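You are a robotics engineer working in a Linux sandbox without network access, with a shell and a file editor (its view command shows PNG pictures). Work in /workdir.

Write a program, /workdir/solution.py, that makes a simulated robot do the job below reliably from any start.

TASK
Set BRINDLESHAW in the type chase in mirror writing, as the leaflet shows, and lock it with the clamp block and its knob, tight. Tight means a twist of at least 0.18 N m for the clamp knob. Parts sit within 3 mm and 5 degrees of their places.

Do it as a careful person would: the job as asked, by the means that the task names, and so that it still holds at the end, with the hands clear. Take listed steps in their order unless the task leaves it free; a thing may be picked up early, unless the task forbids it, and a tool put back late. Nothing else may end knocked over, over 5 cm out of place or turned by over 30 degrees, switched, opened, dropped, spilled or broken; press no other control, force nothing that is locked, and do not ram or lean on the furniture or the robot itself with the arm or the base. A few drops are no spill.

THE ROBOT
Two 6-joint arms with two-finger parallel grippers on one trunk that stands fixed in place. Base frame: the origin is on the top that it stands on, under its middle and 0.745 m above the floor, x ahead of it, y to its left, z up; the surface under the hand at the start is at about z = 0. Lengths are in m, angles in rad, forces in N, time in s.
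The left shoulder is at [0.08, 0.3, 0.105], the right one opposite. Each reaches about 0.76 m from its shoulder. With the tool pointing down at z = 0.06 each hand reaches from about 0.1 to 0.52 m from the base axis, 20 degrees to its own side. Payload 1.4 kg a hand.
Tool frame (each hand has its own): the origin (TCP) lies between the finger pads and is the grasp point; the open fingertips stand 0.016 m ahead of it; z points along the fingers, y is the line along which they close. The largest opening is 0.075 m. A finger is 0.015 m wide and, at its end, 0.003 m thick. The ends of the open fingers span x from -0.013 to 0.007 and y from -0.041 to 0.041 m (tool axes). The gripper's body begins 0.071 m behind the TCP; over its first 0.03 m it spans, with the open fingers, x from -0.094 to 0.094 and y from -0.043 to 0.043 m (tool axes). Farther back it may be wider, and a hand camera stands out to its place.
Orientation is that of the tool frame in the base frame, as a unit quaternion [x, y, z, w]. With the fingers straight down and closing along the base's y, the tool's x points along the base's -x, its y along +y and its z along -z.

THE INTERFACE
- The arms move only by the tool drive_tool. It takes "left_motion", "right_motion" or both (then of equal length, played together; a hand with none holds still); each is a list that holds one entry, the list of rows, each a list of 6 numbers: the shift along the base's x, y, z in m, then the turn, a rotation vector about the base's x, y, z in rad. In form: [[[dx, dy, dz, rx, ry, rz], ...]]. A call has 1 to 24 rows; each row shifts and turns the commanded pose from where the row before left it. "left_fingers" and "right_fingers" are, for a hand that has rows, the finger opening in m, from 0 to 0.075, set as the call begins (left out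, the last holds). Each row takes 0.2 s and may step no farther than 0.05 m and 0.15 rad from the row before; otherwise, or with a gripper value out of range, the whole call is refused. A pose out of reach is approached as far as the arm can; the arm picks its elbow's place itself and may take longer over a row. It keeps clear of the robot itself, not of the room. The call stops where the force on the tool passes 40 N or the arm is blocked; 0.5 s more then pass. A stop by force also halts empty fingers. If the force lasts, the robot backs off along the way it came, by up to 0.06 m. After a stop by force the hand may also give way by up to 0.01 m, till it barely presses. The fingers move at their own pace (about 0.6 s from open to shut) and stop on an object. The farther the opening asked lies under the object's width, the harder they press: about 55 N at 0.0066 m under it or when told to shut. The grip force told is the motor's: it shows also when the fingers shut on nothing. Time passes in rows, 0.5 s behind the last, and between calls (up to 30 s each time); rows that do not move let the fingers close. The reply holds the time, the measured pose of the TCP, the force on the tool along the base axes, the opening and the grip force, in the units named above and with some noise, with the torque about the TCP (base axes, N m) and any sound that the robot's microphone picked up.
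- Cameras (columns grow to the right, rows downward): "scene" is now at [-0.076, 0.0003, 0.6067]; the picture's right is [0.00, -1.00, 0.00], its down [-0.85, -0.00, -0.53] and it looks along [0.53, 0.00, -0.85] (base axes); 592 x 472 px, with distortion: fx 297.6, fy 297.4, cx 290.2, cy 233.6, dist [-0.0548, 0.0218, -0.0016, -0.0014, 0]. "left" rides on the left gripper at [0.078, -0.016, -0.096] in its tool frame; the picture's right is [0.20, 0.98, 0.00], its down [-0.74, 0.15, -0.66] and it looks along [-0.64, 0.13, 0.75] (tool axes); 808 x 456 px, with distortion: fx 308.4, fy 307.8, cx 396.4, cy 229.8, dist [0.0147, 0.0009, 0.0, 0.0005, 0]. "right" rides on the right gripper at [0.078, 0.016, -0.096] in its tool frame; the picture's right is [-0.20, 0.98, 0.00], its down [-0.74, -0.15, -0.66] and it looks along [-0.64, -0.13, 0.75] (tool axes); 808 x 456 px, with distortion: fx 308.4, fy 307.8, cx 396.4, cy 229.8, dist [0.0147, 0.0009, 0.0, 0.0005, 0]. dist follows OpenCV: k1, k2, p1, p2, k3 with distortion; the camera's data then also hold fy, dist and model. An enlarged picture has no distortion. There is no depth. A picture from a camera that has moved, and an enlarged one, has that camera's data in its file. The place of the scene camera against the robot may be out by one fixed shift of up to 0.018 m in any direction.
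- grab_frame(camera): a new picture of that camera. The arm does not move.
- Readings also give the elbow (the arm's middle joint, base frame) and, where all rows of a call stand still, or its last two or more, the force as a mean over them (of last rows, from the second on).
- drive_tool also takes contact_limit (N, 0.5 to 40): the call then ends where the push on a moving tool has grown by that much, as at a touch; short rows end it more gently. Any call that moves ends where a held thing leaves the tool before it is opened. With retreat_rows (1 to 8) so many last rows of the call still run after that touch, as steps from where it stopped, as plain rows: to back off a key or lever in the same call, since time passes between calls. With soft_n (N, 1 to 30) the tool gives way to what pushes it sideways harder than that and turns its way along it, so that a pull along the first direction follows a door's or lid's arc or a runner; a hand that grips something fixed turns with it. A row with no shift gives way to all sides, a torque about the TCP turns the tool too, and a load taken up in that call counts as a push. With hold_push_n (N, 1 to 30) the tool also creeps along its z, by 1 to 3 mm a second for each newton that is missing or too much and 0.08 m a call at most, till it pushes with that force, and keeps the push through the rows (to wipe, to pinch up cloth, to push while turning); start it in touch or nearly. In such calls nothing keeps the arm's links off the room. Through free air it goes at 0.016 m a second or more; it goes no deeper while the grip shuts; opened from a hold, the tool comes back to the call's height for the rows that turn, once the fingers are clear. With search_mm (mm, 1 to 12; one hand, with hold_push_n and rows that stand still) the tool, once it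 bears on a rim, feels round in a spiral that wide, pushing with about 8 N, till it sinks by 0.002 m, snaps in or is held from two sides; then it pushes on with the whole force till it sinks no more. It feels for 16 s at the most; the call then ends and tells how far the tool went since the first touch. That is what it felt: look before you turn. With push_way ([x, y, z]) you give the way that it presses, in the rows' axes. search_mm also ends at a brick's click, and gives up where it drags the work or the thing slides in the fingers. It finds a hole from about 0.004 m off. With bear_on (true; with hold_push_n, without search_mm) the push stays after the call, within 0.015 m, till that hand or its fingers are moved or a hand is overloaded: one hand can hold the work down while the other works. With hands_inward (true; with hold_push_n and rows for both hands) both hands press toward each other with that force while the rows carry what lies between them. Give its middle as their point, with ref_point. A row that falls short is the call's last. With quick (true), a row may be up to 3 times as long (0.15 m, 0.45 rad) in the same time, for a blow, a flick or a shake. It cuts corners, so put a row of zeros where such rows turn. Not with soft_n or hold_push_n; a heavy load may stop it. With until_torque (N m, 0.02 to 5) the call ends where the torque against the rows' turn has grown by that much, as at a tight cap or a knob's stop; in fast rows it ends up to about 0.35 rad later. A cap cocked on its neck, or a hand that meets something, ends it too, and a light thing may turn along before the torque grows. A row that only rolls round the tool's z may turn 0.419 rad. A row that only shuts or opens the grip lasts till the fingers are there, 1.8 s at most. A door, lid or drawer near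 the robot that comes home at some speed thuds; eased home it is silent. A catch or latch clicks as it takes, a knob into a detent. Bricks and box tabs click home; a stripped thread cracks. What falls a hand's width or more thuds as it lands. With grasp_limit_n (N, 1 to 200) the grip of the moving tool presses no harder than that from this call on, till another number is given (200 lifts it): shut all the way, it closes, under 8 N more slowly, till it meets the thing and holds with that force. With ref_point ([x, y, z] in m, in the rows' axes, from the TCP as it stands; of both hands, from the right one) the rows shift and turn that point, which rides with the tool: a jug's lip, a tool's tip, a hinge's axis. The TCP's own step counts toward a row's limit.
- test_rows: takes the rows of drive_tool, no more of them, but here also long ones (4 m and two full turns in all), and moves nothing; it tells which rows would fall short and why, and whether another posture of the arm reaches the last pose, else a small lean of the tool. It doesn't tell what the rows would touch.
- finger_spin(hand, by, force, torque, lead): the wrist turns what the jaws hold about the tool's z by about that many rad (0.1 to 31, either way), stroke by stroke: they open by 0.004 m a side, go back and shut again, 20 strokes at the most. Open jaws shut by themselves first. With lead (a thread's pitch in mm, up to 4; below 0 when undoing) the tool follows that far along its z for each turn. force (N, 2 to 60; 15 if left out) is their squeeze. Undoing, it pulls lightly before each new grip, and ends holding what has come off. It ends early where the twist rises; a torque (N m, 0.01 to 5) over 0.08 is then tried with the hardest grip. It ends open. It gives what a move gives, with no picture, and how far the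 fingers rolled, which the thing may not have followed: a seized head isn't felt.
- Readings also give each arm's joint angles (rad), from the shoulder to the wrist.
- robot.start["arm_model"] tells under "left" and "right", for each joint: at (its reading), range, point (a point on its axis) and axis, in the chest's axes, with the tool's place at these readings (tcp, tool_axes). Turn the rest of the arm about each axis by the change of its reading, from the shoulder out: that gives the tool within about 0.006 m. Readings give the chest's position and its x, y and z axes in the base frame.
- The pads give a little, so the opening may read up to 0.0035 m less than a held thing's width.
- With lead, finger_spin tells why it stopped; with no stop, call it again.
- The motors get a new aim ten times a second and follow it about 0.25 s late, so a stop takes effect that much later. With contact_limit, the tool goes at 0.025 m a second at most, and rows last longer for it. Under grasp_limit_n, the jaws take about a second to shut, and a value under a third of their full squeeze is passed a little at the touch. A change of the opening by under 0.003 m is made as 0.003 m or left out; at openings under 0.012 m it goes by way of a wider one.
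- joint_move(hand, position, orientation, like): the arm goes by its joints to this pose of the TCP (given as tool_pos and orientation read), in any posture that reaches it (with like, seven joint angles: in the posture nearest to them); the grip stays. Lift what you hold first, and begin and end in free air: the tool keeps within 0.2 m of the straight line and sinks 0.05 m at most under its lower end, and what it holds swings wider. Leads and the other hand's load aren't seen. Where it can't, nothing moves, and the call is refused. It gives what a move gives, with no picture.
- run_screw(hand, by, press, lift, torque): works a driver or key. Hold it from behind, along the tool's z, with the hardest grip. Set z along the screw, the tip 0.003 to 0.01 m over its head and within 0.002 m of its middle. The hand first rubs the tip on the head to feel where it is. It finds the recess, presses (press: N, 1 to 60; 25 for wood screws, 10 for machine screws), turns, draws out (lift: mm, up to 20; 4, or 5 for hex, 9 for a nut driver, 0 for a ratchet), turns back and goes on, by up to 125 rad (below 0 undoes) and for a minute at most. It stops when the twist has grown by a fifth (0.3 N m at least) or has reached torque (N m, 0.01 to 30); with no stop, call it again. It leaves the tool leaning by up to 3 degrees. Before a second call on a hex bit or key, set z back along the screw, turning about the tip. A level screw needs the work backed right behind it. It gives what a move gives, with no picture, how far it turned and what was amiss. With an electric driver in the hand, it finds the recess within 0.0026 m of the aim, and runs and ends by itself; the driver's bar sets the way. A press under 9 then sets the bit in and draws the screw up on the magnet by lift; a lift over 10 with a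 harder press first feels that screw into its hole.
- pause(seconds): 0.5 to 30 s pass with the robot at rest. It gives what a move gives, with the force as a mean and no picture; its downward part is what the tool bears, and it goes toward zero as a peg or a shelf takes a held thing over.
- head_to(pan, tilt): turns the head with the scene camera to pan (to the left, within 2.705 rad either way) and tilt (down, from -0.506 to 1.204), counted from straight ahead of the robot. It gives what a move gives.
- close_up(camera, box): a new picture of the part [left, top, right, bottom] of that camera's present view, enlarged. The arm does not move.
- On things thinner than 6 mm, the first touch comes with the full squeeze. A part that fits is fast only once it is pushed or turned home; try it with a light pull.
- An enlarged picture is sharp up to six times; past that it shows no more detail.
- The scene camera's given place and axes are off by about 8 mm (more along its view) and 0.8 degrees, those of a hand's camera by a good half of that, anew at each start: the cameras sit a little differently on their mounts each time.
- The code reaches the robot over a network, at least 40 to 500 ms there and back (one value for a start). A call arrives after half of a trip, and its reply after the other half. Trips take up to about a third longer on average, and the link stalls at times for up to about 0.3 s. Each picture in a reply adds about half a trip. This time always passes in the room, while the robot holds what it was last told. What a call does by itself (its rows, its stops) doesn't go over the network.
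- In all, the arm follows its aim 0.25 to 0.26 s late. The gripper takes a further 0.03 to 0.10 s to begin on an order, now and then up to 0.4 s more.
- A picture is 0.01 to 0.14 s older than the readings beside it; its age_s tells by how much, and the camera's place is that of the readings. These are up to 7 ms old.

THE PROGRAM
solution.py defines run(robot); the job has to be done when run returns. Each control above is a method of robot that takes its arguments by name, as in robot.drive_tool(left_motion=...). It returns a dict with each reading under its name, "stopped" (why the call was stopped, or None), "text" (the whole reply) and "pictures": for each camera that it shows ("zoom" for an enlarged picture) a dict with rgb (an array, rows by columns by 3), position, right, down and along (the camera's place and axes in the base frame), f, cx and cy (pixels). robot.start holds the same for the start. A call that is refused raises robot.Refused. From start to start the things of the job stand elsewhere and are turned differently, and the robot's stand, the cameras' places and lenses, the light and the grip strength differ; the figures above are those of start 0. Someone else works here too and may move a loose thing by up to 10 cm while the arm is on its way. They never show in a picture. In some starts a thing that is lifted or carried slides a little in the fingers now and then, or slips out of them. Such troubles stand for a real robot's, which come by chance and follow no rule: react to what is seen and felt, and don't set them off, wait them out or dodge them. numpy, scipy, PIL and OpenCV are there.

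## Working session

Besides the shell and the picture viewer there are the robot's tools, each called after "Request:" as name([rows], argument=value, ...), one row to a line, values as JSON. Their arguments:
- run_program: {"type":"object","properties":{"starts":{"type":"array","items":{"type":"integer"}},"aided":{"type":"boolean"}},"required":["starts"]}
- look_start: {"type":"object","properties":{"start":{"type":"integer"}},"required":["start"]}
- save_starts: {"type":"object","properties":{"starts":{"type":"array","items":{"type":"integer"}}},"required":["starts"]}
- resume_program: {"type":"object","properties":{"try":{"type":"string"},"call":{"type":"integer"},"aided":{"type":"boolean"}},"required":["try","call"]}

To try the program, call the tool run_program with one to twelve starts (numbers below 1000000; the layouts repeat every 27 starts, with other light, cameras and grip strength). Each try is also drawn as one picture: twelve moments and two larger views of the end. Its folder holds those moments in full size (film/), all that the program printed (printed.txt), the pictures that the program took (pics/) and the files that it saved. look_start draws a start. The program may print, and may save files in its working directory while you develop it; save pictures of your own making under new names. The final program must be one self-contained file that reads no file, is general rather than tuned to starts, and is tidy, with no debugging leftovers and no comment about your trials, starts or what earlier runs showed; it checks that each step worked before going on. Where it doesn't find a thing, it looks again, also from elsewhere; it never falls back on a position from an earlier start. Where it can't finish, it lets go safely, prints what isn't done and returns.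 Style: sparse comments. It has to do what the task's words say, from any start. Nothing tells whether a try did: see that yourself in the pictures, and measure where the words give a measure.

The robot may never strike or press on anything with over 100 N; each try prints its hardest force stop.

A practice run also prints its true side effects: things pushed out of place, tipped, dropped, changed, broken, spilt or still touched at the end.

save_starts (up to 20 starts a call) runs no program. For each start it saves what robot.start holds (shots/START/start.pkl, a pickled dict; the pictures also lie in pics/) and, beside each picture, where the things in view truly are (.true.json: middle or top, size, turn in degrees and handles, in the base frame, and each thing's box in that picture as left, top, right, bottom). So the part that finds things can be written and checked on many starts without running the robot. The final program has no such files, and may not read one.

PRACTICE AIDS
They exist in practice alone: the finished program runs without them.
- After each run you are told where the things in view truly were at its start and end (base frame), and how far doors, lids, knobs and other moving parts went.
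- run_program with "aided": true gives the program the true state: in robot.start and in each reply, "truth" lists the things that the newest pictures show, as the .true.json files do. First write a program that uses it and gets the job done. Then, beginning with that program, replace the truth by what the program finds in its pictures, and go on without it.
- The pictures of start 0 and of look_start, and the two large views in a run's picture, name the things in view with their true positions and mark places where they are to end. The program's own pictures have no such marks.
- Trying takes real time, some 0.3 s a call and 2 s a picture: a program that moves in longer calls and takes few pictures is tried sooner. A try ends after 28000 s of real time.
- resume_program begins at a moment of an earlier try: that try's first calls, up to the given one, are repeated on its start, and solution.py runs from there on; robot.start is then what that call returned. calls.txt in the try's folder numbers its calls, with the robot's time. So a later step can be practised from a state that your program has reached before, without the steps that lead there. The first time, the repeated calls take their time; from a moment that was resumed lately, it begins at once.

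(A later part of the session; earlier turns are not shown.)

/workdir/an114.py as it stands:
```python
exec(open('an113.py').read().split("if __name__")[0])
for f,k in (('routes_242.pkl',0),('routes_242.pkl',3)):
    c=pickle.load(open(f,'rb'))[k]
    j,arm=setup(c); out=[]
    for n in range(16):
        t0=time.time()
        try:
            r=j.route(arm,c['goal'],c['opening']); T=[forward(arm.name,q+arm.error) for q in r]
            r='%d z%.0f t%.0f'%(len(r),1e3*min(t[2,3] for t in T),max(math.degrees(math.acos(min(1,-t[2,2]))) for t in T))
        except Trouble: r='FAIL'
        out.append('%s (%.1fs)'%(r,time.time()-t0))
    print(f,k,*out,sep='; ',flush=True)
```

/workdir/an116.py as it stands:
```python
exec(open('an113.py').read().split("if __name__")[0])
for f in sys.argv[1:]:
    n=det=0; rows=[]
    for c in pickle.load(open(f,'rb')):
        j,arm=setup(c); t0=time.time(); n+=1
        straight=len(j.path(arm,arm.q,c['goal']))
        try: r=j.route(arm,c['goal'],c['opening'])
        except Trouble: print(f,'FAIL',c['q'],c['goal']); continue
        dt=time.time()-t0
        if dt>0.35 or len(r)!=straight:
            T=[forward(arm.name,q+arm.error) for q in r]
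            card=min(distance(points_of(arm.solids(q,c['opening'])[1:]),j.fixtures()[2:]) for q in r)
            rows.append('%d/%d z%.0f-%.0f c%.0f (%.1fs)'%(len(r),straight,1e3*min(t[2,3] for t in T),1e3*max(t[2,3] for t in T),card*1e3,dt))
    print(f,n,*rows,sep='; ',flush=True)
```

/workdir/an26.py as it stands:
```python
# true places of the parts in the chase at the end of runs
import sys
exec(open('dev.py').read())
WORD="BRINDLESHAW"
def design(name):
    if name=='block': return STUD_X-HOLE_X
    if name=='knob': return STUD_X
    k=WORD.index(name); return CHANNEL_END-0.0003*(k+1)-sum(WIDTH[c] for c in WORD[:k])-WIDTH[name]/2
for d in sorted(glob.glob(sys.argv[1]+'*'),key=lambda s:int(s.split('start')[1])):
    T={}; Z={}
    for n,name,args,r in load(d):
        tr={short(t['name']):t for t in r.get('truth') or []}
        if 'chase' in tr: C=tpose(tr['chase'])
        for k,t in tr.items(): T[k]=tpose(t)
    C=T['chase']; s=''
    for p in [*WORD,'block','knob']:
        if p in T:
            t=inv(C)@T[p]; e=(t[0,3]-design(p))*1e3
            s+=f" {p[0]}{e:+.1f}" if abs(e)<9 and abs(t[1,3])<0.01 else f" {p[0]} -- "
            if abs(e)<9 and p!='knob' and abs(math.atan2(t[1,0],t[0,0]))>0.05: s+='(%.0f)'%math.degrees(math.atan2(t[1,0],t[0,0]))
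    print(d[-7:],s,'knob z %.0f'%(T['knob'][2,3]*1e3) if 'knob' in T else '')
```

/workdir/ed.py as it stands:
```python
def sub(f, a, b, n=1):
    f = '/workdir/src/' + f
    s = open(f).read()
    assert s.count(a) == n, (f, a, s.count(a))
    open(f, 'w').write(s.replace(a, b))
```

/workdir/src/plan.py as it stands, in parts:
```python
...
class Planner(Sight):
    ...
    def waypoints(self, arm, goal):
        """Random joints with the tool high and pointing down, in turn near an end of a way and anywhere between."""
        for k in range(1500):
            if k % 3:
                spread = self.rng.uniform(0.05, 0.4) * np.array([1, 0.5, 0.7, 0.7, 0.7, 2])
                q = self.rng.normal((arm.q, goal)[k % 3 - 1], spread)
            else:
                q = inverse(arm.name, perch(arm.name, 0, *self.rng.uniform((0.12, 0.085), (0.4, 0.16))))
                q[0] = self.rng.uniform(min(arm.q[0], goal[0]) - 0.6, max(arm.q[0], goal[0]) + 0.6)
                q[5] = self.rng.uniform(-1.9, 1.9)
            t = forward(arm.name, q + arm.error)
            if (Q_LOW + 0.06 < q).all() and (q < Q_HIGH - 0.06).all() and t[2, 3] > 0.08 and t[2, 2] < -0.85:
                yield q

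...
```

```bash
cd /workdir && cat > p204.py <<'EOF'
from ed import sub
sub('plan.py', "uniform((0.12, 0.085), (0.4, 0.16))", "uniform((0.12, 0.09), (0.4, 0.16))")
sub('plan.py', "t[2, 3] > 0.08 and", "t[2, 3] > 0.09 and")
EOF
python3 p204.py && (python3 an114.py > o114.txt 2>&1 & python3 an116.py routes_229.pkl allroutes_239.pkl > o116a.txt 2>&1; wait); cat o114.txt o116a.txt; ./build.sh plan.py job.py && cp solution.py sol_dev045.py && rm -rf src_v11a && cp -r src src_v11
```

```text
routes_242.pkl; 0; 45 z99 t14 (0.8s); 47 z91 t22 (2.5s); 48 z114 t15 (1.5s); 60 z107 t14 (0.9s); 74 z117 t12 (2.4s); 57 z108 t21 (2.6s); 48 z114 t17 (0.8s); 48 z108 t23 (0.9s); 51 z111 t17 (3.9s); 83 z112 t19 (2.1s); 69 z106 t15 (4.6s); 53 z107 t15 (1.1s); 47 z98 t17 (0.1s); 53 z111 t18 (0.7s); 50 z107 t15 (1.1s); 45 z114 t31 (0.8s)
routes_242.pkl; 3; 45 z101 t14 (1.0s); 60 z109 t15 (3.8s); 48 z110 t24 (0.9s); 62 z107 t20 (1.8s); 50 z119 t26 (1.8s); 51 z107 t14 (1.0s); 55 z110 t20 (5.7s); 58 z104 t12 (1.6s); 50 z90 t20 (3.6s); 46 z96 t25 (0.8s); 46 z99 t13 (2.1s); 47 z114 t27 (3.1s); 49 z111 t18 (2.5s); 48 z102 t18 (0.6s); 57 z111 t14 (1.0s); 47 z91 t27 (2.6s)
routes_229.pkl; 8; 17/12 z85-131 c92 (1.6s); 41/12 z97-151 c81 (0.9s); 34/21 z80-112 c140 (0.8s); 32/21 z99-126 c151 (1.2s); 17/9 z83-123 c152 (1.0s); 21/9 z95-113 c138 (1.4s); 28/9 z79-116 c133 (1.0s); 38/9 z95-149 c133 (1.5s)
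allroutes_239.pkl; 61; 34/33 z80-158 c165 (0.5s); 69/36 z82-114 c88 (0.3s); 29/8 z83-125 c197 (0.1s); 59/42 z80-127 c264 (0.2s)
```

Request:
run_program(starts=[229,242,243,244,246,247,248,249,250,251,252,254], aided=true)

```text
start 229: the program ran to its end; ended at 1191 s after 798 calls; force stops 0; side effects: none; picture: runs/045_start229/film.png
truly, at the start (base frame, m): type chase middle [0.173, 0.123, 0.02], turned -2.0 degrees; letter b type middle [0.162, -0.086, 0.016], turned -111.0 degrees; letter r type middle [0.343, 0.352, 0.016], turned -71.0 degrees; letter i type middle [0.267, 0.405, 0.016], turned -71.0 degrees; letter n type middle [0.179, -0.04, 0.016], turned -111.0 degrees; letter d type middle [0.23, -0.059, 0.016], turned -111.0 degrees; letter l type middle [0.212, -0.105, 0.016], turned -111.0 degrees; letter s type middle [0.248, -0.012, 0.016], turned -111.0 degrees; letter h type middle [0.327, 0.399, 0.016], turned -71.0 degrees; letter w type middle [0.284, 0.358, 0.016], turned -71.0 degrees; clamp block middle [0.296, 0.23, 0.011], turned 143.0 degrees; clamp knob middle [0.376, 0.059, 0.009], turned 51.0 degrees; leaflet middle [0.532, 0.305, 0.133], turned -92.0 degrees; left type tray middle [0.293, 0.414, 0.006], turned -71.0 degrees; letter t type middle [0.31, 0.447, 0.016], turned -71.0 degrees; letter c type middle [0.195, -0.152, 0.016], turned -111.0 degrees
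truly, at the end (base frame, m): type chase middle [0.173, 0.123, 0.02], turned -2.0 degrees; letter b type middle [0.278, 0.119, 0.024], turned -2.0 degrees; letter r type middle [0.264, 0.12, 0.024], turned -2.0 degrees; letter i type middle [0.252, 0.12, 0.024], turned -2.0 degrees; letter n type middle [0.24, 0.12, 0.024], turned -2.0 degrees; letter d type middle [0.224, 0.121, 0.024], turned -2.0 degrees; letter l type middle [0.21, 0.121, 0.024], turned -2.0 degrees; letter e type middle [0.197, 0.121, 0.024], turned -1.0 degrees; letter s type middle [0.183, 0.122, 0.024], turned -1.0 degrees; letter h type middle [0.167, 0.122, 0.024], turned -2.0 degrees; letter a type middle [0.151, 0.124, 0.024], turned -2.0 degrees; letter w type middle [0.132, 0.124, 0.024], turned -2.0 degrees; clamp block middle [0.091, 0.126, 0.022], turned -2.0 degrees; clamp knob middle [0.076, 0.126, 0.042], turned 136.0 degrees; letter t type middle [0.31, 0.447, 0.016], turned -71.0 degrees; left type tray middle [0.293, 0.414, 0.006], turned -71.0 degrees
BRINDLESHAW is set and the knob is tight.
real seconds 1166 cpu 54 calls 798 troubles at []

start 242: the program ran to its end; ended at 1317 s after 841 calls; force stops 0; side effects: none; picture: runs/045_start242/film.png
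truly, at the start (base frame, m): type chase middle [0.117, -0.126, 0.02], turned -12.0 degrees; letter b type middle [0.238, -0.556, 0.016], turned -62.0 degrees; letter r type middle [0.191, 0.051, 0.016], turned -97.0 degrees; letter i type middle [0.147, 0.132, 0.016], turned -97.0 degrees; letter n type middle [0.214, -0.512, 0.016], turned -62.0 degrees; letter l type middle [0.286, -0.53, 0.016], turned -62.0 degrees; letter e type middle [0.21, 0.2, 0.016], turned -97.0 degrees; letter h type middle [0.198, 0.1, 0.016], turned -97.0 degrees; letter a type middle [0.153, 0.182, 0.016], turned -97.0 degrees; letter w type middle [0.141, 0.082, 0.016], turned -97.0 degrees; clamp block middle [0.268, -0.261, 0.011], turned 52.0 degrees; clamp knob middle [0.386, -0.145, 0.009], turned -9.0 degrees; leaflet middle [0.591, -0.216, 0.133], turned -91.0 degrees; letter t type middle [0.204, 0.15, 0.016], turned -97.0 degrees; right type tray middle [0.25, -0.521, 0.006], turned -62.0 degrees; left type tray middle [0.174, 0.129, 0.006], turned -97.0 degrees
truly, at the end (base frame, m): type chase middle [0.117, -0.126, 0.02], turned -12.0 degrees; letter b type middle [0.22, -0.149, 0.024], turned -13.0 degrees; letter r type middle [0.206, -0.146, 0.024], turned -13.0 degrees; letter i type middle [0.195, -0.143, 0.024], turned -14.0 degrees; letter n type middle [0.182, -0.14, 0.024], turned -14.0 degrees; letter d type middle [0.167, -0.137, 0.024], turned -13.0 degrees; letter l type middle [0.153, -0.133, 0.024], turned -13.0 degrees; letter e type middle [0.14, -0.131, 0.024], turned -13.0 degrees; letter s type middle [0.127, -0.128, 0.024], turned -13.0 degrees; letter h type middle [0.112, -0.125, 0.024], turned -13.0 degrees; letter a type middle [0.097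, -0.121, 0.024], turned -13.0 degrees; letter w type middle [0.077, -0.117, 0.024], turned -13.0 degrees; clamp block middle [0.037, -0.108, 0.022], turned -13.0 degrees; clamp knob middle [0.023, -0.105, 0.042], turned -90.0 degrees; right type tray middle [0.25, -0.521, 0.006], turned -62.0 degrees; letter c type middle [0.31, -0.574, 0.016], turned -62.0 degrees
BRINDLESHAW is set and the knob is tight.
real seconds 1257 cpu 61 calls 841 troubles at [441]

start 243: the program ran to its end; ended at 1298 s after 886 calls; force stops 0; side effects: none; picture: runs/045_start243/film.png
truly, at the start (base frame, m): type chase middle [0.193, 0.12, 0.02], turned -75.0 degrees; letter b type middle [0.209, -0.255, 0.016], turned -101.0 degrees; letter r type middle [0.389, 0.195, 0.016], turned -91.0 degrees; letter i type middle [0.336, 0.271, 0.016], turned -91.0 degrees; letter n type middle [0.219, -0.206, 0.016], turned -101.0 degrees; letter d type middle [0.272, -0.217, 0.016], turned -101.0 degrees; letter l type middle [0.262, -0.266, 0.016], turned -101.0 degrees; letter e type middle [0.391, 0.345, 0.016], turned -91.0 degrees; letter s type middle [0.282, -0.168, 0.016], turned -101.0 degrees; letter h type middle [0.39, 0.245, 0.016], turned -91.0 degrees; letter a type middle [0.337, 0.321, 0.016], turned -91.0 degrees; letter w type middle [0.336, 0.221, 0.016], turned -91.0 degrees; clamp block middle [0.419, -0.031, 0.011], turned 20.0 degrees; clamp knob middle [0.241, -0.074, 0.009], turned 82.0 degrees; letter t type middle [0.391, 0.295, 0.016], turned -91.0 degrees; left type tray middle [0.363, 0.27, 0.006], turned -91.0 degrees
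truly, at the end (base frame, m): type chase middle [0.193, 0.12, 0.02], turned -75.0 degrees; letter b type middle [0.22, 0.018, 0.024], turned -76.0 degrees; letter r type middle [0.216, 0.031, 0.024], turned -76.0 degrees; letter i type middle [0.213, 0.043, 0.024], turned -76.0 degrees; letter n type middle [0.21, 0.056, 0.024], turned -75.0 degrees; letter d type middle [0.206, 0.071, 0.024], turned -75.0 degrees; letter l type middle [0.202, 0.084, 0.024], turned -75.0 degrees; letter e type middle [0.199, 0.097, 0.024], turned -75.0 degrees; letter s type middle [0.196, 0.11, 0.024], turned -75.0 degrees; letter h type middle [0.192, 0.124, 0.024], turned -75.0 degrees; letter a type middle [0.188, 0.14, 0.024], turned -75.0 degrees; letter w type middle [0.183, 0.16, 0.024], turned -75.0 degrees; clamp block middle [0.172, 0.2, 0.022], turned -76.0 degrees; clamp knob middle [0.169, 0.214, 0.042], turned -95.0 degrees; letter c type middle [0.252, -0.315, 0.016], turned -101.0 degrees; right type tray middle [0.24, -0.236, 0.006], turned -101.0 degrees
BRINDLESHAW is set and the knob is tight.
real seconds 1323 cpu 59 calls 886 troubles at []

start 244: the program ran to its end; ended at 1182 s after 694 calls; force stops 0; side effects: none; picture: runs/045_start244/film.png
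truly, at the start (base frame, m): type chase middle [0.231, -0.091, 0.02], turned 1.0 degrees; letter b type middle [0.206, -0.336, 0.016], turned -99.0 degrees; letter r type middle [0.361, 0.171, 0.016], turned -70.0 degrees; letter i type middle [0.285, 0.223, 0.016], turned -70.0 degrees; letter n type middle [0.214, -0.287, 0.016], turned -99.0 degrees; letter d type middle [0.267, -0.295, 0.016], turned -99.0 degrees; letter l type middle [0.26, -0.344, 0.016], turned -99.0 degrees; letter e type middle [0.31, 0.312, 0.016], turned -70.0 degrees; letter s type middle [0.275, -0.246, 0.016], turned -99.0 degrees; letter h type middle [0.344, 0.218, 0.016], turned -70.0 degrees; letter a type middle [0.268, 0.27, 0.016], turned -70.0 degrees; letter w type middle [0.302, 0.176, 0.016], turned -70.0 degrees; clamp block middle [0.132, 0.071, 0.011], turned 114.0 degrees; clamp knob middle [0.317, 0.02, 0.009], turned -156.0 degrees; letter t type middle [0.327, 0.265, 0.016], turned -70.0 degrees; left type tray middle [0.31, 0.232, 0.006], turned -70.0 degrees
truly, at the end (base frame, m): type chase middle [0.231, -0.091, 0.02], turned 1.0 degrees; letter b type middle [0.336, -0.089, 0.024], turned 2.0 degrees; letter r type middle [0.322, -0.089, 0.024], turned 2.0 degrees; letter i type middle [0.31, -0.089, 0.024], turned 2.0 degrees; letter n type middle [0.298, -0.09, 0.024], turned 2.0 degrees; letter d type middle [0.282, -0.09, 0.024], turned 1.0 degrees; letter l type middle [0.268, -0.091, 0.024], turned 1.0 degrees; letter e type middle [0.255, -0.09, 0.024], turned 1.0 degrees; letter s type middle [0.241, -0.091, 0.024], turned 1.0 degrees; letter h type middle [0.226, -0.091, 0.024], turned 1.0 degrees; letter a type middle [0.21, -0.092, 0.024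], turned 1.0 degrees; letter w type middle [0.19, -0.092, 0.024], turned 3.0 degrees; clamp block middle [0.149, -0.093, 0.022], turned 1.0 degrees; clamp knob middle [0.134, -0.094, 0.042], turned 100.0 degrees; letter c type middle [0.252, -0.394, 0.016], turned -99.0 degrees; right type tray middle [0.237, -0.316, 0.006], turned -99.0 degrees
BRINDLESHAW is set and the knob is tight.
real seconds 1102 cpu 55 calls 694 troubles at [286]

start 246: the program ran to its end; ended at 1127 s after 666 calls; force stops 0; side effects: none; picture: runs/045_start246/film.png
truly, at the start (base frame, m): type chase middle [0.226, -0.002, 0.02], turned 34.0 degrees; letter b type middle [0.263, -0.308, 0.016], turned -82.0 degrees; letter r type middle [0.408, 0.223, 0.016], turned -91.0 degrees; letter i type middle [0.355, 0.299, 0.016], turned -91.0 degrees; letter n type middle [0.256, -0.259, 0.016], turned -82.0 degrees; letter d type middle [0.31, -0.251, 0.016], turned -82.0 degrees; letter l type middle [0.317, -0.301, 0.016], turned -82.0 degrees; letter e type middle [0.411, 0.373, 0.016], turned -91.0 degrees; letter s type middle [0.303, -0.202, 0.016], turned -82.0 degrees; letter h type middle [0.409, 0.273, 0.016], turned -91.0 degrees; letter a type middle [0.356, 0.349, 0.016], turned -91.0 degrees; letter w type middle [0.355, 0.249, 0.016], turned -91.0 degrees; clamp block middle [0.413, -0.1, 0.011], turned -58.0 degrees; clamp knob middle [-0.005, -0.146, 0.009], turned 95.0 degrees; letter t type middle [0.41, 0.323, 0.016], turned -91.0 degrees; left type tray middle [0.382, 0.299, 0.006], turned -91.0 degrees
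truly, at the end (base frame, m): type chase middle [0.226, -0.002, 0.02], turned 34.0 degrees; letter b type middle [0.314, 0.057, 0.024], turned 34.0 degrees; letter r type middle [0.302, 0.049, 0.024], turned 34.0 degrees; letter i type middle [0.292, 0.043, 0.024], turned 34.0 degrees; letter n type middle [0.281, 0.036, 0.024], turned 34.0 degrees; letter d type middle [0.268, 0.027, 0.024], turned 34.0 degrees; letter l type middle [0.256, 0.019, 0.024], turned 34.0 degrees; letter e type middle [0.246, 0.012, 0.024], turned 34.0 degrees; letter s type middle [0.234, 0.004, 0.024], turned 34.0 degrees; letter h type middle [0.222, -0.004, 0.024], turned 34.0 degrees; letter a type middle [0.209, -0.013, 0.024], turned 34.0 degrees; letter w type middle [0.192, -0.024, 0.024], turned 34.0 degrees; clamp block middle [0.158, -0.047, 0.022], turned 34.0 degrees; clamp knob middle [0.145, -0.055, 0.042], turned -29.0 degrees; letter c type middle [0.324, -0.35, 0.016], turned -82.0 degrees; right type tray middle [0.287, -0.28, 0.006], turned -82.0 degrees
BRINDLESHAW is set and the knob is tight.
real seconds 1086 cpu 58 calls 666 troubles at []

start 247: the program ran to its end; ended at 1062 s after 682 calls; force stops 0; side effects: none; picture: runs/045_start247/film.png
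truly, at the start (base frame, m): type chase middle [0.165, 0.035, 0.02], turned -102.0 degrees; letter b type middle [0.336, -0.285, 0.016], turned -103.0 degrees; letter r type middle [0.268, 0.276, 0.016], turned -80.0 degrees; letter i type middle [0.201, 0.341, 0.016], turned -80.0 degrees; letter n type middle [0.347, -0.236, 0.016], turned -103.0 degrees; letter d type middle [0.4, -0.248, 0.016], turned -103.0 degrees; letter l type middle [0.389, -0.297, 0.016], turned -103.0 degrees; letter s type middle [0.411, -0.199, 0.016], turned -103.0 degrees; letter h type middle [0.259, 0.325, 0.016], turned -80.0 degrees; letter w type middle [0.21, 0.291, 0.016], turned -80.0 degrees; clamp block middle [0.392, 0.167, 0.011], turned -85.0 degrees; clamp knob middle [0.141, -0.154, 0.009], turned 81.0 degrees; letter c type middle [0.378, -0.345, 0.016], turned -103.0 degrees; right type tray middle [0.368, -0.266, 0.006], turned -103.0 degrees; letter t type middle [0.25, 0.375, 0.016], turned -80.0 degrees; left type tray middle [0.228, 0.345, 0.006], turned -80.0 degrees
truly, at the end (base frame, m): type chase middle [0.166, 0.035, 0.02], turned -102.0 degrees; letter b type middle [0.143, -0.068, 0.024], turned -102.0 degrees; letter r type middle [0.147, -0.054, 0.024], turned -102.0 degrees; letter i type middle [0.149, -0.042, 0.024], turned -102.0 degrees; letter n type middle [0.152, -0.03, 0.024], turned -102.0 degrees; letter d type middle [0.155, -0.015, 0.024], turned -102.0 degrees; letter l type middle [0.158, -0.001, 0.024], turned -102.0 degrees; letter e type middle [0.161, 0.012, 0.024], turned -102.0 degrees; letter s type middle [0.163, 0.025, 0.024], turned -102.0 degrees; letter h type middle [0.166, 0.039, 0.024], turned -102.0 degrees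; letter a type middle [0.17, 0.055, 0.024], turned -102.0 degrees; letter w type middle [0.175, 0.076, 0.024], turned -102.0 degrees; clamp block middle [0.183, 0.116, 0.022], turned -102.0 degrees; clamp knob middle [0.186, 0.13, 0.042], turned 27.0 degrees; letter t type middle [0.25, 0.375, 0.016], turned -80.0 degrees; left type tray middle [0.228, 0.345, 0.006], turned -80.0 degrees
BRINDLESHAW is set and the knob is tight.
real seconds 1034 cpu 54 calls 682 troubles at []

start 248: the program ran to its end; ended at 1158 s after 683 calls; force stops 0; side effects: none; picture: runs/045_start248/film.png
truly, at the start (base frame, m): type chase middle [0.169, 0.123, 0.02], turned -134.0 degrees; letter b type middle [0.25, -0.183, 0.016], turned -67.0 degrees; letter r type middle [0.376, 0.343, 0.016], turned -92.0 degrees; letter i type middle [0.325, 0.42, 0.016], turned -92.0 degrees; letter n type middle [0.231, -0.137, 0.016], turned -67.0 degrees; letter d type middle [0.281, -0.116, 0.016], turned -67.0 degrees; letter l type middle [0.3, -0.162, 0.016], turned -67.0 degrees; letter e type middle [0.381, 0.493, 0.016], turned -92.0 degrees; letter s type middle [0.261, -0.07, 0.016], turned -67.0 degrees; letter h type middle [0.378, 0.393, 0.016], turned -92.0 degrees; letter a type middle [0.327, 0.47, 0.016], turned -92.0 degrees; letter w type middle [0.323, 0.37, 0.016], turned -92.0 degrees; clamp block middle [0.343, 0.056, 0.011], turned -63.0 degrees; clamp knob middle [0.173, 0.292, 0.009], turned -5.0 degrees; letter c type middle [0.32, -0.208, 0.016], turned -67.0 degrees; left type tray middle [0.352, 0.419, 0.006], turned -92.0 degrees
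truly, at the end (base frame, m): type chase middle [0.169, 0.124, 0.02], turned -134.0 degrees; letter b type middle [0.096, 0.047, 0.024], turned -134.0 degrees; letter r type middle [0.105, 0.058, 0.024], turned -134.0 degrees; letter i type middle [0.114, 0.067, 0.024], turned -134.0 degrees; letter n type middle [0.123, 0.075, 0.024], turned -134.0 degrees; letter d type middle [0.134, 0.087, 0.024], turned -134.0 degrees; letter l type middle [0.143, 0.097, 0.024], turned -134.0 degrees; letter e type middle [0.152, 0.106, 0.024], turned -134.0 degrees; letter s type middle [0.162, 0.116, 0.024], turned -134.0 degrees; letter h type middle [0.172, 0.127, 0.024], turned -134.0 degrees; letter a type middle [0.183, 0.138, 0.024], turned -134.0 degrees; letter w type middle [0.197, 0.152, 0.024], turned -134.0 degrees; clamp block middle [0.226, 0.182, 0.022], turned -134.0 degrees; clamp knob middle [0.237, 0.193, 0.042], turned 3.0 degrees; left type tray middle [0.352, 0.419, 0.006], turned -92.0 degrees; letter t type middle [0.38, 0.443, 0.016], turned -92.0 degrees
BRINDLESHAW is set and the knob is tight.
real seconds 1148 cpu 59 calls 683 troubles at [84]

start 249: the program ran to its end; ended at 1395 s after 830 calls; force stops 0; side effects: none; picture: runs/045_start249/film.png
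truly, at the start (base frame, m): type chase middle [0.209, -0.102, 0.02], turned -144.0 degrees; letter b type middle [0.301, -0.458, 0.016], turned -85.0 degrees; letter r type middle [0.292, 0.098, 0.016], turned -101.0 degrees; letter i type middle [0.254, 0.182, 0.016], turned -101.0 degrees; letter n type middle [0.297, -0.408, 0.016], turned -85.0 degrees; letter d type middle [0.351, -0.403, 0.016], turned -85.0 degrees; letter l type middle [0.355, -0.453, 0.016], turned -85.0 degrees; letter e type middle [0.322, 0.245, 0.016], turned -101.0 degrees; letter s type middle [0.346, -0.354, 0.016], turned -85.0 degrees; letter h type middle [0.302, 0.147, 0.016], turned -101.0 degrees; letter a type middle [0.264, 0.231, 0.016], turned -101.0 degrees; letter w type middle [0.244, 0.133, 0.016], turned -101.0 degrees; clamp block middle [0.165, 0.065, 0.011], turned 100.0 degrees; clamp knob middle [0.113, -0.427, 0.009], turned -96.0 degrees; letter t type middle [0.312, 0.196, 0.016], turned -101.0 degrees; right type tray middle [0.326, -0.431, 0.006], turned -85.0 degrees
truly, at the end (base frame, m): type chase middle [0.208, -0.102, 0.02], turned -144.0 degrees; letter b type middle [0.123, -0.165, 0.024], turned -144.0 degrees; letter r type middle [0.134, -0.156, 0.024], turned -144.0 degrees; letter i type middle [0.144, -0.149, 0.024], turned -144.0 degrees; letter n type middle [0.154, -0.142, 0.024], turned -144.0 degrees; letter d type middle [0.167, -0.132, 0.024], turned -144.0 degrees; letter l type middle [0.178, -0.124, 0.024], turned -144.0 degrees; letter e type middle [0.189, -0.116, 0.024], turned -144.0 degrees; letter s type middle [0.2, -0.109, 0.024], turned -144.0 degrees; letter h type middle [0.212, -0.1, 0.024], turned -144.0 degrees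; letter a type middle [0.225, -0.09, 0.024], turned -144.0 degrees; letter w type middle [0.241, -0.079, 0.024], turned -144.0 degrees; clamp block middle [0.274, -0.054, 0.022], turned -144.0 degrees; clamp knob middle [0.287, -0.045, 0.042], turned 61.0 degrees; right type tray middle [0.326, -0.431, 0.006], turned -85.0 degrees; letter c type middle [0.359, -0.503, 0.016], turned -85.0 degrees
BRINDLESHAW is set and the knob is tight.
real seconds 1279 cpu 77 calls 830 troubles at [464]

start 250: the program ran to its end; ended at 2552 s after 1537 calls; force stops 0; side effects: none; picture: runs/045_start250/film.png
truly, at the start (base frame, m): type chase middle [0.243, 0.211, 0.02], turned -82.0 degrees; letter b type middle [0.131, -0.079, 0.016], turned -87.0 degrees; letter i type middle [0.2, 0.485, 0.016], turned -74.0 degrees; letter n type middle [0.129, -0.029, 0.016], turned -87.0 degrees; letter d type middle [0.182, -0.026, 0.016], turned -87.0 degrees; letter l type middle [0.185, -0.076, 0.016], turned -87.0 degrees; letter e type middle [0.231, 0.571, 0.016], turned -74.0 degrees; letter s type middle [0.18, 0.024, 0.016], turned -87.0 degrees; letter a type middle [0.186, 0.533, 0.016], turned -74.0 degrees; clamp block middle [0.427, 0.262, 0.011], turned -117.0 degrees; clamp knob middle [0.379, 0.164, 0.009], turned 48.0 degrees; leaflet middle [0.588, 0.197, 0.133], turned -89.0 degrees; left type tray middle [0.226, 0.492, 0.006], turned -74.0 degrees; letter c type middle [0.187, -0.126, 0.016], turned -87.0 degrees; letter t type middle [0.245, 0.523, 0.016], turned -74.0 degrees; right type tray middle [0.157, -0.052, 0.006], turned -87.0 degrees
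truly, at the end (base frame, m): type chase middle [0.243, 0.211, 0.02], turned -82.0 degrees; letter b type middle [0.257, 0.106, 0.024], turned -82.0 degrees; letter r type middle [0.256, 0.12, 0.024], turned -82.0 degrees; letter i type middle [0.254, 0.132, 0.024], turned -82.0 degrees; letter n type middle [0.252, 0.145, 0.024], turned -82.0 degrees; letter d type middle [0.25, 0.16, 0.024], turned -82.0 degrees; letter l type middle [0.248, 0.174, 0.024], turned -82.0 degrees; letter e type middle [0.246, 0.187, 0.024], turned -82.0 degrees; letter s type middle [0.244, 0.2, 0.024], turned -82.0 degrees; letter h type middle [0.242, 0.215, 0.024], turned -81.0 degrees; letter a type middle [0.24, 0.231, 0.024], turned -81.0 degrees; letter w type middle [0.237, 0.25, 0.024], turned -82.0 degrees; clamp block middle [0.231, 0.291, 0.023], turned -82.0 degrees; clamp knob middle [0.11, 0.302, 0.013], turned 160.0 degrees; left type tray middle [0.226, 0.492, 0.006], turned -74.0 degrees; letter t type middle [0.245, 0.523, 0.016], turned -74.0 degrees
Not done: knob (not found: knob).
real seconds 2402 cpu 514 calls 1537 troubles at [214, 460, 470, 486, 708, 903, 1118, 1316, 1528]

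start 251: the program ran to its end; ended at 1060 s after 673 calls; force stops 0; side effects: none; picture: runs/045_start251/film.png
truly, at the start (base frame, m): type chase middle [0.182, -0.065, 0.02], turned -114.0 degrees; letter b type middle [0.26, -0.353, 0.016], turned -113.0 degrees; letter r type middle [0.267, 0.18, 0.016], turned -107.0 degrees; letter i type middle [0.237, 0.268, 0.016], turned -107.0 degrees; letter n type middle [0.28, -0.307, 0.016], turned -113.0 degrees; letter d type middle [0.329, -0.328, 0.016], turned -113.0 degrees; letter l type middle [0.31, -0.374, 0.016], turned -113.0 degrees; letter e type middle [0.311, 0.324, 0.016], turned -107.0 degrees; letter s type middle [0.349, -0.282, 0.016], turned -113.0 degrees; letter h type middle [0.281, 0.228, 0.016], turned -107.0 degrees; letter a type middle [0.252, 0.316, 0.016], turned -107.0 degrees; letter w type middle [0.222, 0.22, 0.016], turned -107.0 degrees; clamp block middle [0.438, -0.122, 0.011], turned 42.0 degrees; clamp knob middle [0.31, -0.03, 0.009], turned 25.0 degrees; letter t type middle [0.296, 0.276, 0.016], turned -107.0 degrees; right type tray middle [0.295, -0.341, 0.006], turned -113.0 degrees
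truly, at the end (base frame, m): type chase middle [0.182, -0.065, 0.02], turned -114.0 degrees; letter b type middle [0.138, -0.161, 0.024], turned -114.0 degrees; letter r type middle [0.144, -0.149, 0.024], turned -114.0 degrees; letter i type middle [0.149, -0.138, 0.024], turned -114.0 degrees; letter n type middle [0.154, -0.126, 0.024], turned -114.0 degrees; letter d type middle [0.161, -0.112, 0.024], turned -113.0 degrees; letter l type middle [0.166, -0.099, 0.024], turned -113.0 degrees; letter e type middle [0.172, -0.087, 0.024], turned -113.0 degrees; letter s type middle [0.178, -0.074, 0.024], turned -113.0 degrees; letter h type middle [0.184, -0.061, 0.024], turned -113.0 degrees; letter a type middle [0.19, -0.046, 0.024], turned -113.0 degrees; letter w type middle [0.198, -0.028, 0.024], turned -113.0 degrees; clamp block middle [0.216, 0.01, 0.022], turned -114.0 degrees; clamp knob middle [0.222, 0.023, 0.042], turned 86.0 degrees; letter c type middle [0.291, -0.42, 0.016], turned -113.0 degrees; right type tray middle [0.295, -0.341, 0.006], turned -113.0 degrees
BRINDLESHAW is set and the knob is tight.
real seconds 1050 cpu 60 calls 673 troubles at [227]

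start 252: the program ran to its end; ended at 1567 s after 822 calls; force stops 0; side effects: none; picture: runs/045_start252/film.png
truly, at the start (base frame, m): type chase middle [0.42, -0.113, 0.02], turned -91.0 degrees; letter b type middle [0.22, -0.542, 0.016], turned -63.0 degrees; letter r type middle [0.18, -0.076, 0.016], turned -113.0 degrees; letter i type middle [0.16, 0.014, 0.016], turned -113.0 degrees; letter n type middle [0.197, -0.498, 0.016], turned -63.0 degrees; letter l type middle [0.268, -0.518, 0.016], turned -63.0 degrees; letter e type middle [0.24, 0.061, 0.016], turned -113.0 degrees; letter h type middle [0.2, -0.031, 0.016], turned -113.0 degrees; letter a type middle [0.18, 0.06, 0.016], turned -113.0 degrees; letter w type middle [0.141, -0.032, 0.016], turned -113.0 degrees; clamp block middle [0.323, -0.163, 0.011], turned -168.0 degrees; clamp knob middle [0.41, -0.343, 0.009], turned -68.0 degrees; leaflet middle [0.573, -0.171, 0.133], turned -89.0 degrees; right type tray middle [0.233, -0.508, 0.006], turned -63.0 degrees; letter c type middle [0.29, -0.563, 0.016], turned -63.0 degrees; letter t type middle [0.22, 0.015, 0.016], turned -113.0 degrees
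truly, at the end (base frame, m): type chase middle [0.42, -0.113, 0.02], turned -91.0 degrees; letter b type middle [0.418, -0.219, 0.024], turned -91.0 degrees; letter r type middle [0.419, -0.205, 0.024], turned -91.0 degrees; letter i type middle [0.419, -0.192, 0.024], turned -91.0 degrees; letter n type middle [0.419, -0.18, 0.024], turned -90.0 degrees; letter d type middle [0.419, -0.164, 0.024], turned -90.0 degrees; letter l type middle [0.419, -0.15, 0.024], turned -90.0 degrees; letter e type middle [0.419, -0.137, 0.024], turned -90.0 degrees; letter s type middle [0.42, -0.123, 0.024], turned -90.0 degrees; letter h type middle [0.42, -0.109, 0.024], turned -90.0 degrees; letter a type middle [0.42, -0.092, 0.024], turned -90.0 degrees; letter w type middle [0.421, -0.073, 0.024], turned -90.0 degrees; clamp block middle [0.422, -0.031, 0.022], turned -91.0 degrees; clamp knob middle [0.422, -0.016, 0.042], turned -11.0 degrees; right type tray middle [0.233, -0.508, 0.006], turned -63.0 degrees; letter c type middle [0.29, -0.563, 0.016], turned -63.0 degrees
BRINDLESHAW is set and the knob is tight.
real seconds 1451 cpu 81 calls 822 troubles at [454, 472]

start 254: the program ran to its end; ended at 1408 s after 842 calls; force stops 0; side effects: none; picture: runs/045_start254/film.png
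truly, at the start (base frame, m): type chase middle [0.217, -0.189, 0.02], turned 96.0 degrees; letter b type middle [0.126, -0.559, 0.016], turned -85.0 degrees; letter r type middle [0.329, 0.051, 0.016], turned -75.0 degrees; letter i type middle [0.258, 0.11, 0.016], turned -75.0 degrees; letter n type middle [0.122, -0.509, 0.016], turned -85.0 degrees; letter d type middle [0.176, -0.504, 0.016], turned -85.0 degrees; letter l type middle [0.18, -0.554, 0.016], turned -85.0 degrees; letter e type middle [0.291, 0.196, 0.016], turned -75.0 degrees; letter s type middle [0.171, -0.454, 0.016], turned -85.0 degrees; letter h type middle [0.317, 0.099, 0.016], turned -75.0 degrees; letter a type middle [0.245, 0.158, 0.016], turned -75.0 degrees; letter w type middle [0.271, 0.061, 0.016], turned -75.0 degrees; clamp block middle [0.355, -0.231, 0.011], turned -93.0 degrees; clamp knob middle [0.403, -0.417, 0.009], turned -30.0 degrees; letter t type middle [0.304, 0.148, 0.016], turned -75.0 degrees; leaflet middle [0.586, -0.171, 0.133], turned -93.0 degrees
truly, at the end (base frame, m): type chase middle [0.217, -0.189, 0.02], turned 96.0 degrees; letter b type middle [0.207, -0.083, 0.024], turned 96.0 degrees; letter r type middle [0.208, -0.097, 0.024], turned 95.0 degrees; letter i type middle [0.209, -0.109, 0.024], turned 95.0 degrees; letter n type middle [0.21, -0.122, 0.024], turned 95.0 degrees; letter d type middle [0.212, -0.137, 0.024], turned 95.0 degrees; letter l type middle [0.213, -0.151, 0.024], turned 95.0 degrees; letter e type middle [0.215, -0.164, 0.024], turned 95.0 degrees; letter s type middle [0.216, -0.178, 0.024], turned 95.0 degrees; letter h type middle [0.217, -0.192, 0.024], turned 95.0 degrees; letter a type middle [0.219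, -0.209, 0.024], turned 95.0 degrees; letter w type middle [0.221, -0.228, 0.024], turned 95.0 degrees; clamp block middle [0.225, -0.271, 0.022], turned 95.0 degrees; clamp knob middle [0.226, -0.285, 0.042], turned 98.0 degrees; right type tray middle [0.151, -0.531, 0.006], turned -85.0 degrees; letter c type middle [0.185, -0.604, 0.016], turned -85.0 degrees
BRINDLESHAW is set and the knob is tight.
real seconds 1360 cpu 65 calls 842 troubles at [561, 568]
```

```bash
cd /workdir; for d in runs/045_start*; do echo $d; grep -E "TROUBLE|LIMIT|WRONG|OVERRULED" $d/notes.txt | cut -c1-170; done; python3 an26.py runs/045_; awk '$1>=440 && $1<=500' runs/045_start250/notes.txt | grep -vE "settle|verify" | cut -c1-220 | head -90
```

```text
runs/045_start229
runs/045_start242
441 TROUBLE Stopped('stopped in row 6 (right hand): the held thing left the tool; the commanded pose is now the measured one')
runs/045_start243
runs/045_start244
286 TROUBLE Trouble('L cannot be set from here')
runs/045_start246
runs/045_start247
runs/045_start248
84 TROUBLE Trouble('chase is not where it was')
runs/045_start249
464 TROUBLE Stopped('stopped in row 5 (left hand): the held thing left the tool; the commanded pose is now the measured one')
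runs/045_start250
214 TROUBLE Stopped('stopped in row 15 (right hand): the held thing left the tool; the commanded pose is now the measured one')
460 TROUBLE Stopped('stopped in row 6 (left hand): the held thing left the tool; the commanded pose is now the measured one')
470 TROUBLE Trouble('H0 lies elsewhere')
486 TROUBLE Stopped('stopped in row 22 (left hand): the held thing left the tool; the commanded pose is now the measured one')
708 TROUBLE Trouble('knob is not where it was')
903 TROUBLE NotFound('not found: knob')
1118 TROUBLE NotFound('not found: knob')
1316 TROUBLE NotFound('not found: knob')
1528 TROUBLE NotFound('not found: knob')
runs/045_start251
227 TROUBLE Stopped('stopped in row 6 (right hand): the held thing left the tool; the commanded pose is now the measured one')
runs/045_start252
454 TROUBLE Stopped('stopped in row 8 (right hand): the held thing left the tool; the commanded pose is now the measured one')
472 TROUBLE Trouble('A4 is not seen in the hand')
runs/045_start254
561 TROUBLE Trouble('block is not under the hand')
568 TROUBLE Trouble('block lies elsewhere')
tart229  B-1.2 R-0.9 I-0.6 N+0.4 D+0.3 L+0.6 E+0.8 S+0.8 H-0.3 A+0.2 W+0.8 b+0.4 k+0.5 knob z 33
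tart242  B-0.7 R-0.7 I+0.2 N-0.1 D+0.4 L+0.2 E+0.3 S+1.0 H+0.6 A+1.6 W+0.8 b+0.5 k+1.2 knob z 33
tart243  B-0.8 R+0.0 I-0.1 N-0.4 D-0.1 L+0.6 E+0.5 S+1.2 H+1.6 A+1.6 W+0.6 b-0.3 k+0.5 knob z 33
tart244  B-1.3 R-0.9 I-0.6 N+0.4 D+0.2 L+0.5 E+0.8 S+0.8 H+0.7 A+1.2 W+0.8 b+0.4 k+0.5 knob z 33
tart246  B-0.3 R-0.4 I+0.3 N+0.2 D+0.3 L+0.1 E+1.2 S+0.8 H+1.2 A+2.0 W+1.3 b+0.9 k+0.7 knob z 33
tart247  B-0.7 R-0.9 I-0.8 N-0.1 D+0.4 L+0.4 E+0.3 S+1.2 H+1.8 A+1.8 W-0.2 b-0.3 k+0.4 knob z 33
tart248  B-0.2 R+0.0 I-0.4 N+0.6 D+0.2 L+1.0 E+1.5 S+1.4 H+1.4 A+2.4 W+2.2 b+1.1 k+0.6 knob z 33
tart249  B-0.5 R-0.3 I-0.2 N+0.6 D+0.0 L+0.7 E+0.4 S+1.4 H+1.3 A+1.4 W+1.6 b+0.8 k+0.1 knob z 33
tart250  B-0.3 R+0.0 I+0.1 N-0.0 D+0.7 L+0.9 E+1.0 S+1.8 H+1.6 A+2.0 W+2.3 b+1.6 k --  knob z -5
tart251  B-0.7 R+0.3 I+0.5 N+0.5 D+0.7 L+1.1 E+0.9 S+0.6 H+1.2 A+1.6 W+1.5 b+0.1 k+0.8 knob z 33
tart252  B-0.3 R+0.1 I-0.6 N+0.4 D+0.2 L+0.5 E+0.8 S+0.8 H+1.7 A+1.2 W+1.8 b+0.4 k+0.5 knob z 33
tart254  B+0.2 R+0.5 I+0.8 N+0.7 D+1.5 L+1.7 E+1.9 S+1.8 H+2.7 A+2.1 W+2.6 b+0.1 k+1.1 knob z 33
445 follow chase 0.83 0.95 364 [-0.8  0.1  0.1 -0.2 -0.0 -0.0]
445    truth chase [1.7 0.7 0.2 0.1] 
445 follow S 0.84 0.79 47 [-0.7  0.2 -0.2 -0.3  0.1  0.3]
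445    truth S [ 1.7  1.4  0.3 -0.4] 
445 misjudged -0.5
445 SET S [ 0.3  0.2 -0.2  0.4 -0.3  0.5]
445 direct H left 0.3 [3.1 0.0 0.3]
445 route left 0 27 [np.float64(0.089), np.float64(0.155)]
448    truth H [-2.8  0.9 -0.0  0.2] 
448    truth W [-2.2  0.6  0.2  0.2] 
450 follow H 0.89 0.86 125 [ 0.8  0.7 -0.5 -0.2  0.5 -0.4]
450    truth H [-2.7  1.1 -0.1  0.1] 
453 follow H 0.88 0.85 125 [-0.4 -0.3 -0.3 -0.2  0.4 -0.2]
453    truth H [-2.7  1.1 -0.1  0.1] 
455 follow H 0.88 0.85 125 [-0.1  0.1 -0.2 -0.0  0.4 -0.0]
455    truth H [-2.6  1.2 -0.1  0.1] 
456 at grasp [-1.1 -0.1  0.3  0.1  0.1 -0.1] [-0.4  0.6 -2.7 -0.6  3.1  1.3]
457 gripped 0.0201 50.7
459 held H 1 0.88 86 [-0.2 -0.3 -1.0 -0.5  0.3 -0.2]
459 grip low, front 11.7 1.0
459 route left 0 15 [np.float64(0.155), np.float64(0.07)]
460 STOPPED stopped in row 6 (left hand): the held thing left the tool; the commanded pose is now the measured one [ 646.0 -394.6  349.8  -74.5  -46.7  575.2]
460 TROUBLE Stopped('stopped in row 6 (left hand): the held thing left the tool; the commanded pose is now the measured one')
466 FALLEN left H0 0.86 116 [292.4 411.1   4.9] [-10.3 -11.5 -78.8]
466 NEW H0
466 ASKEW H0 1000 [-10.3 -11.5 -78.8] [292.4 411.1   4.9]
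466    truth H0 [292.1 413.0  12.2] [-10.3 -11.5 -78.8] ([0.293, 0.41, 0.014], 76, -79.0, [0.004, 0.024])
466 direct H0 left 0.04 [-0.0 -2.5 -0.0]
467 reset aim True [-0.4  0.7 -1.1  0.4  0.0 -0.4]
467 route left 0 37 [np.float64(0.141), np.float64(0.146)]
470 FALLEN left H0 0.86 68 [293.7 411.9   7.7] [ -5.6  -2.4 -79.1]
470 MOVED 120 H0
470 ASKEW H0 70 [ -5.7  -2.5 -79.1] [293.7 411.9   7.8]
470    truth H0 [293.9 412.5  15.2] [ -6.0  -2.8 -79.1] ([0.293, 0.41, 0.014], 76, -79.0, [0.004, 0.024])
470 TROUBLE Trouble('H0 lies elsewhere')
473 relay H0 left 0.48 [0.0 3.1 0.0] 0.1 [340.0 220.0]
473 route left 0 7 [np.float64(0.148), np.float64(0.152)]
475 FALLEN left H0 0.91 67 [292.8 410.2   5.2] [ -9.0 -10.1 -78.4]
475 MOVED 70 H0
475 ASKEW H0 319 [ -9.0 -10.1 -78.4] [292.8 410.2   5.2]
475    truth H0 [292.6 411.8  12.6] [ -9.0 -10.1 -78.4] ([0.293, 0.41, 0.014], 76, -79.0, [0.004, 0.024])
478 follow H0 0.91 0.92 95 [ 1.4  0.9 -1.6 -0.3  0.6 -0.3]
478    truth H0 [296.1 409.4  11.7] [ -8.9 -10.4 -78.6] ([0.293, 0.41, 0.014], 76, -79.0, [0.004, 0.024])
481 follow H0 0.88 0.87 95 [ 0.3  0.5 -0.6 -0.2  0.3 -0.0]
481    truth H0 [296.5 408.9  11.3] [ -8.9 -10.4 -78.7] ([0.293, 0.41, 0.014], 76, -79.0, [0.004, 0.024])
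482 at grasp [-1.5 -0.1  0.6  0.2 -0.2 -0.1] [ 1.1  0.7 -2.0 -1.1  3.5  3.0]
483 gripped 0.0201 51.4
485 held H0 1 0.84 61 [-0.3  0.1  0.3 -0.7  0.7 -0.5]
485 route left 0 51 [np.float64(0.152), np.float64(0.145)]
486 STOPPED stopped in row 22 (left hand): the held thing left the tool; the commanded pose is now the measured one [ 35.1   8.0  -9.3  -8.7  21.2 193.9]
486 TROUBLE Stopped('stopped in row 22 (left hand): the held thing left the tool; the commanded pose is now the measured one')
494 FALLEN left H0 0.89 102 [317.0 344.2  -1.8] [ -0.0   0.3 -64.9]
494 NEW H0
494    truth H0 [318.0 343.7   7.5] [  0.0   0.0 -64.9] ([0.314, 0.345, 0.008], 90, -65.0, [0.0, 0.015])
494 relay H0 left 0.3 [ 2.2 -2.2 -0.0] 0.38 [340.0 100.0]
495 reset aim True [0.0 0.0 0.0 0.0 0.0 0.0]
495 route left 0 9 [np.float64(0.073), np.float64(0.1)]
497 FALLEN left H0 0.82 105 [318.4 346.1  -1.8] [  0.5   0.9 -64.0]
497    truth H0 [318.6 343.1   7.4] [  0.0   0.1 -64.4] ([0.314, 0.345, 0.008], 90, -65.0, [0.0, 0.015])
499 follow H0 0.81 0.75 110 [ 0.5  0.5 -1.1  0.5 -0.6 -0.5]
499    truth H0 [317.1 343.2   7.4] [  0.0   0.0 -64.7] ([0.314, 0.345, 0.008], 90, -65.0, [0.0, 0.015])
500 at grasp [-0.3  1.5  0.5 -0.2  0.0  0.1] [ 0.1  1.6 -3.8  1.2  2.3  3.2]
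```

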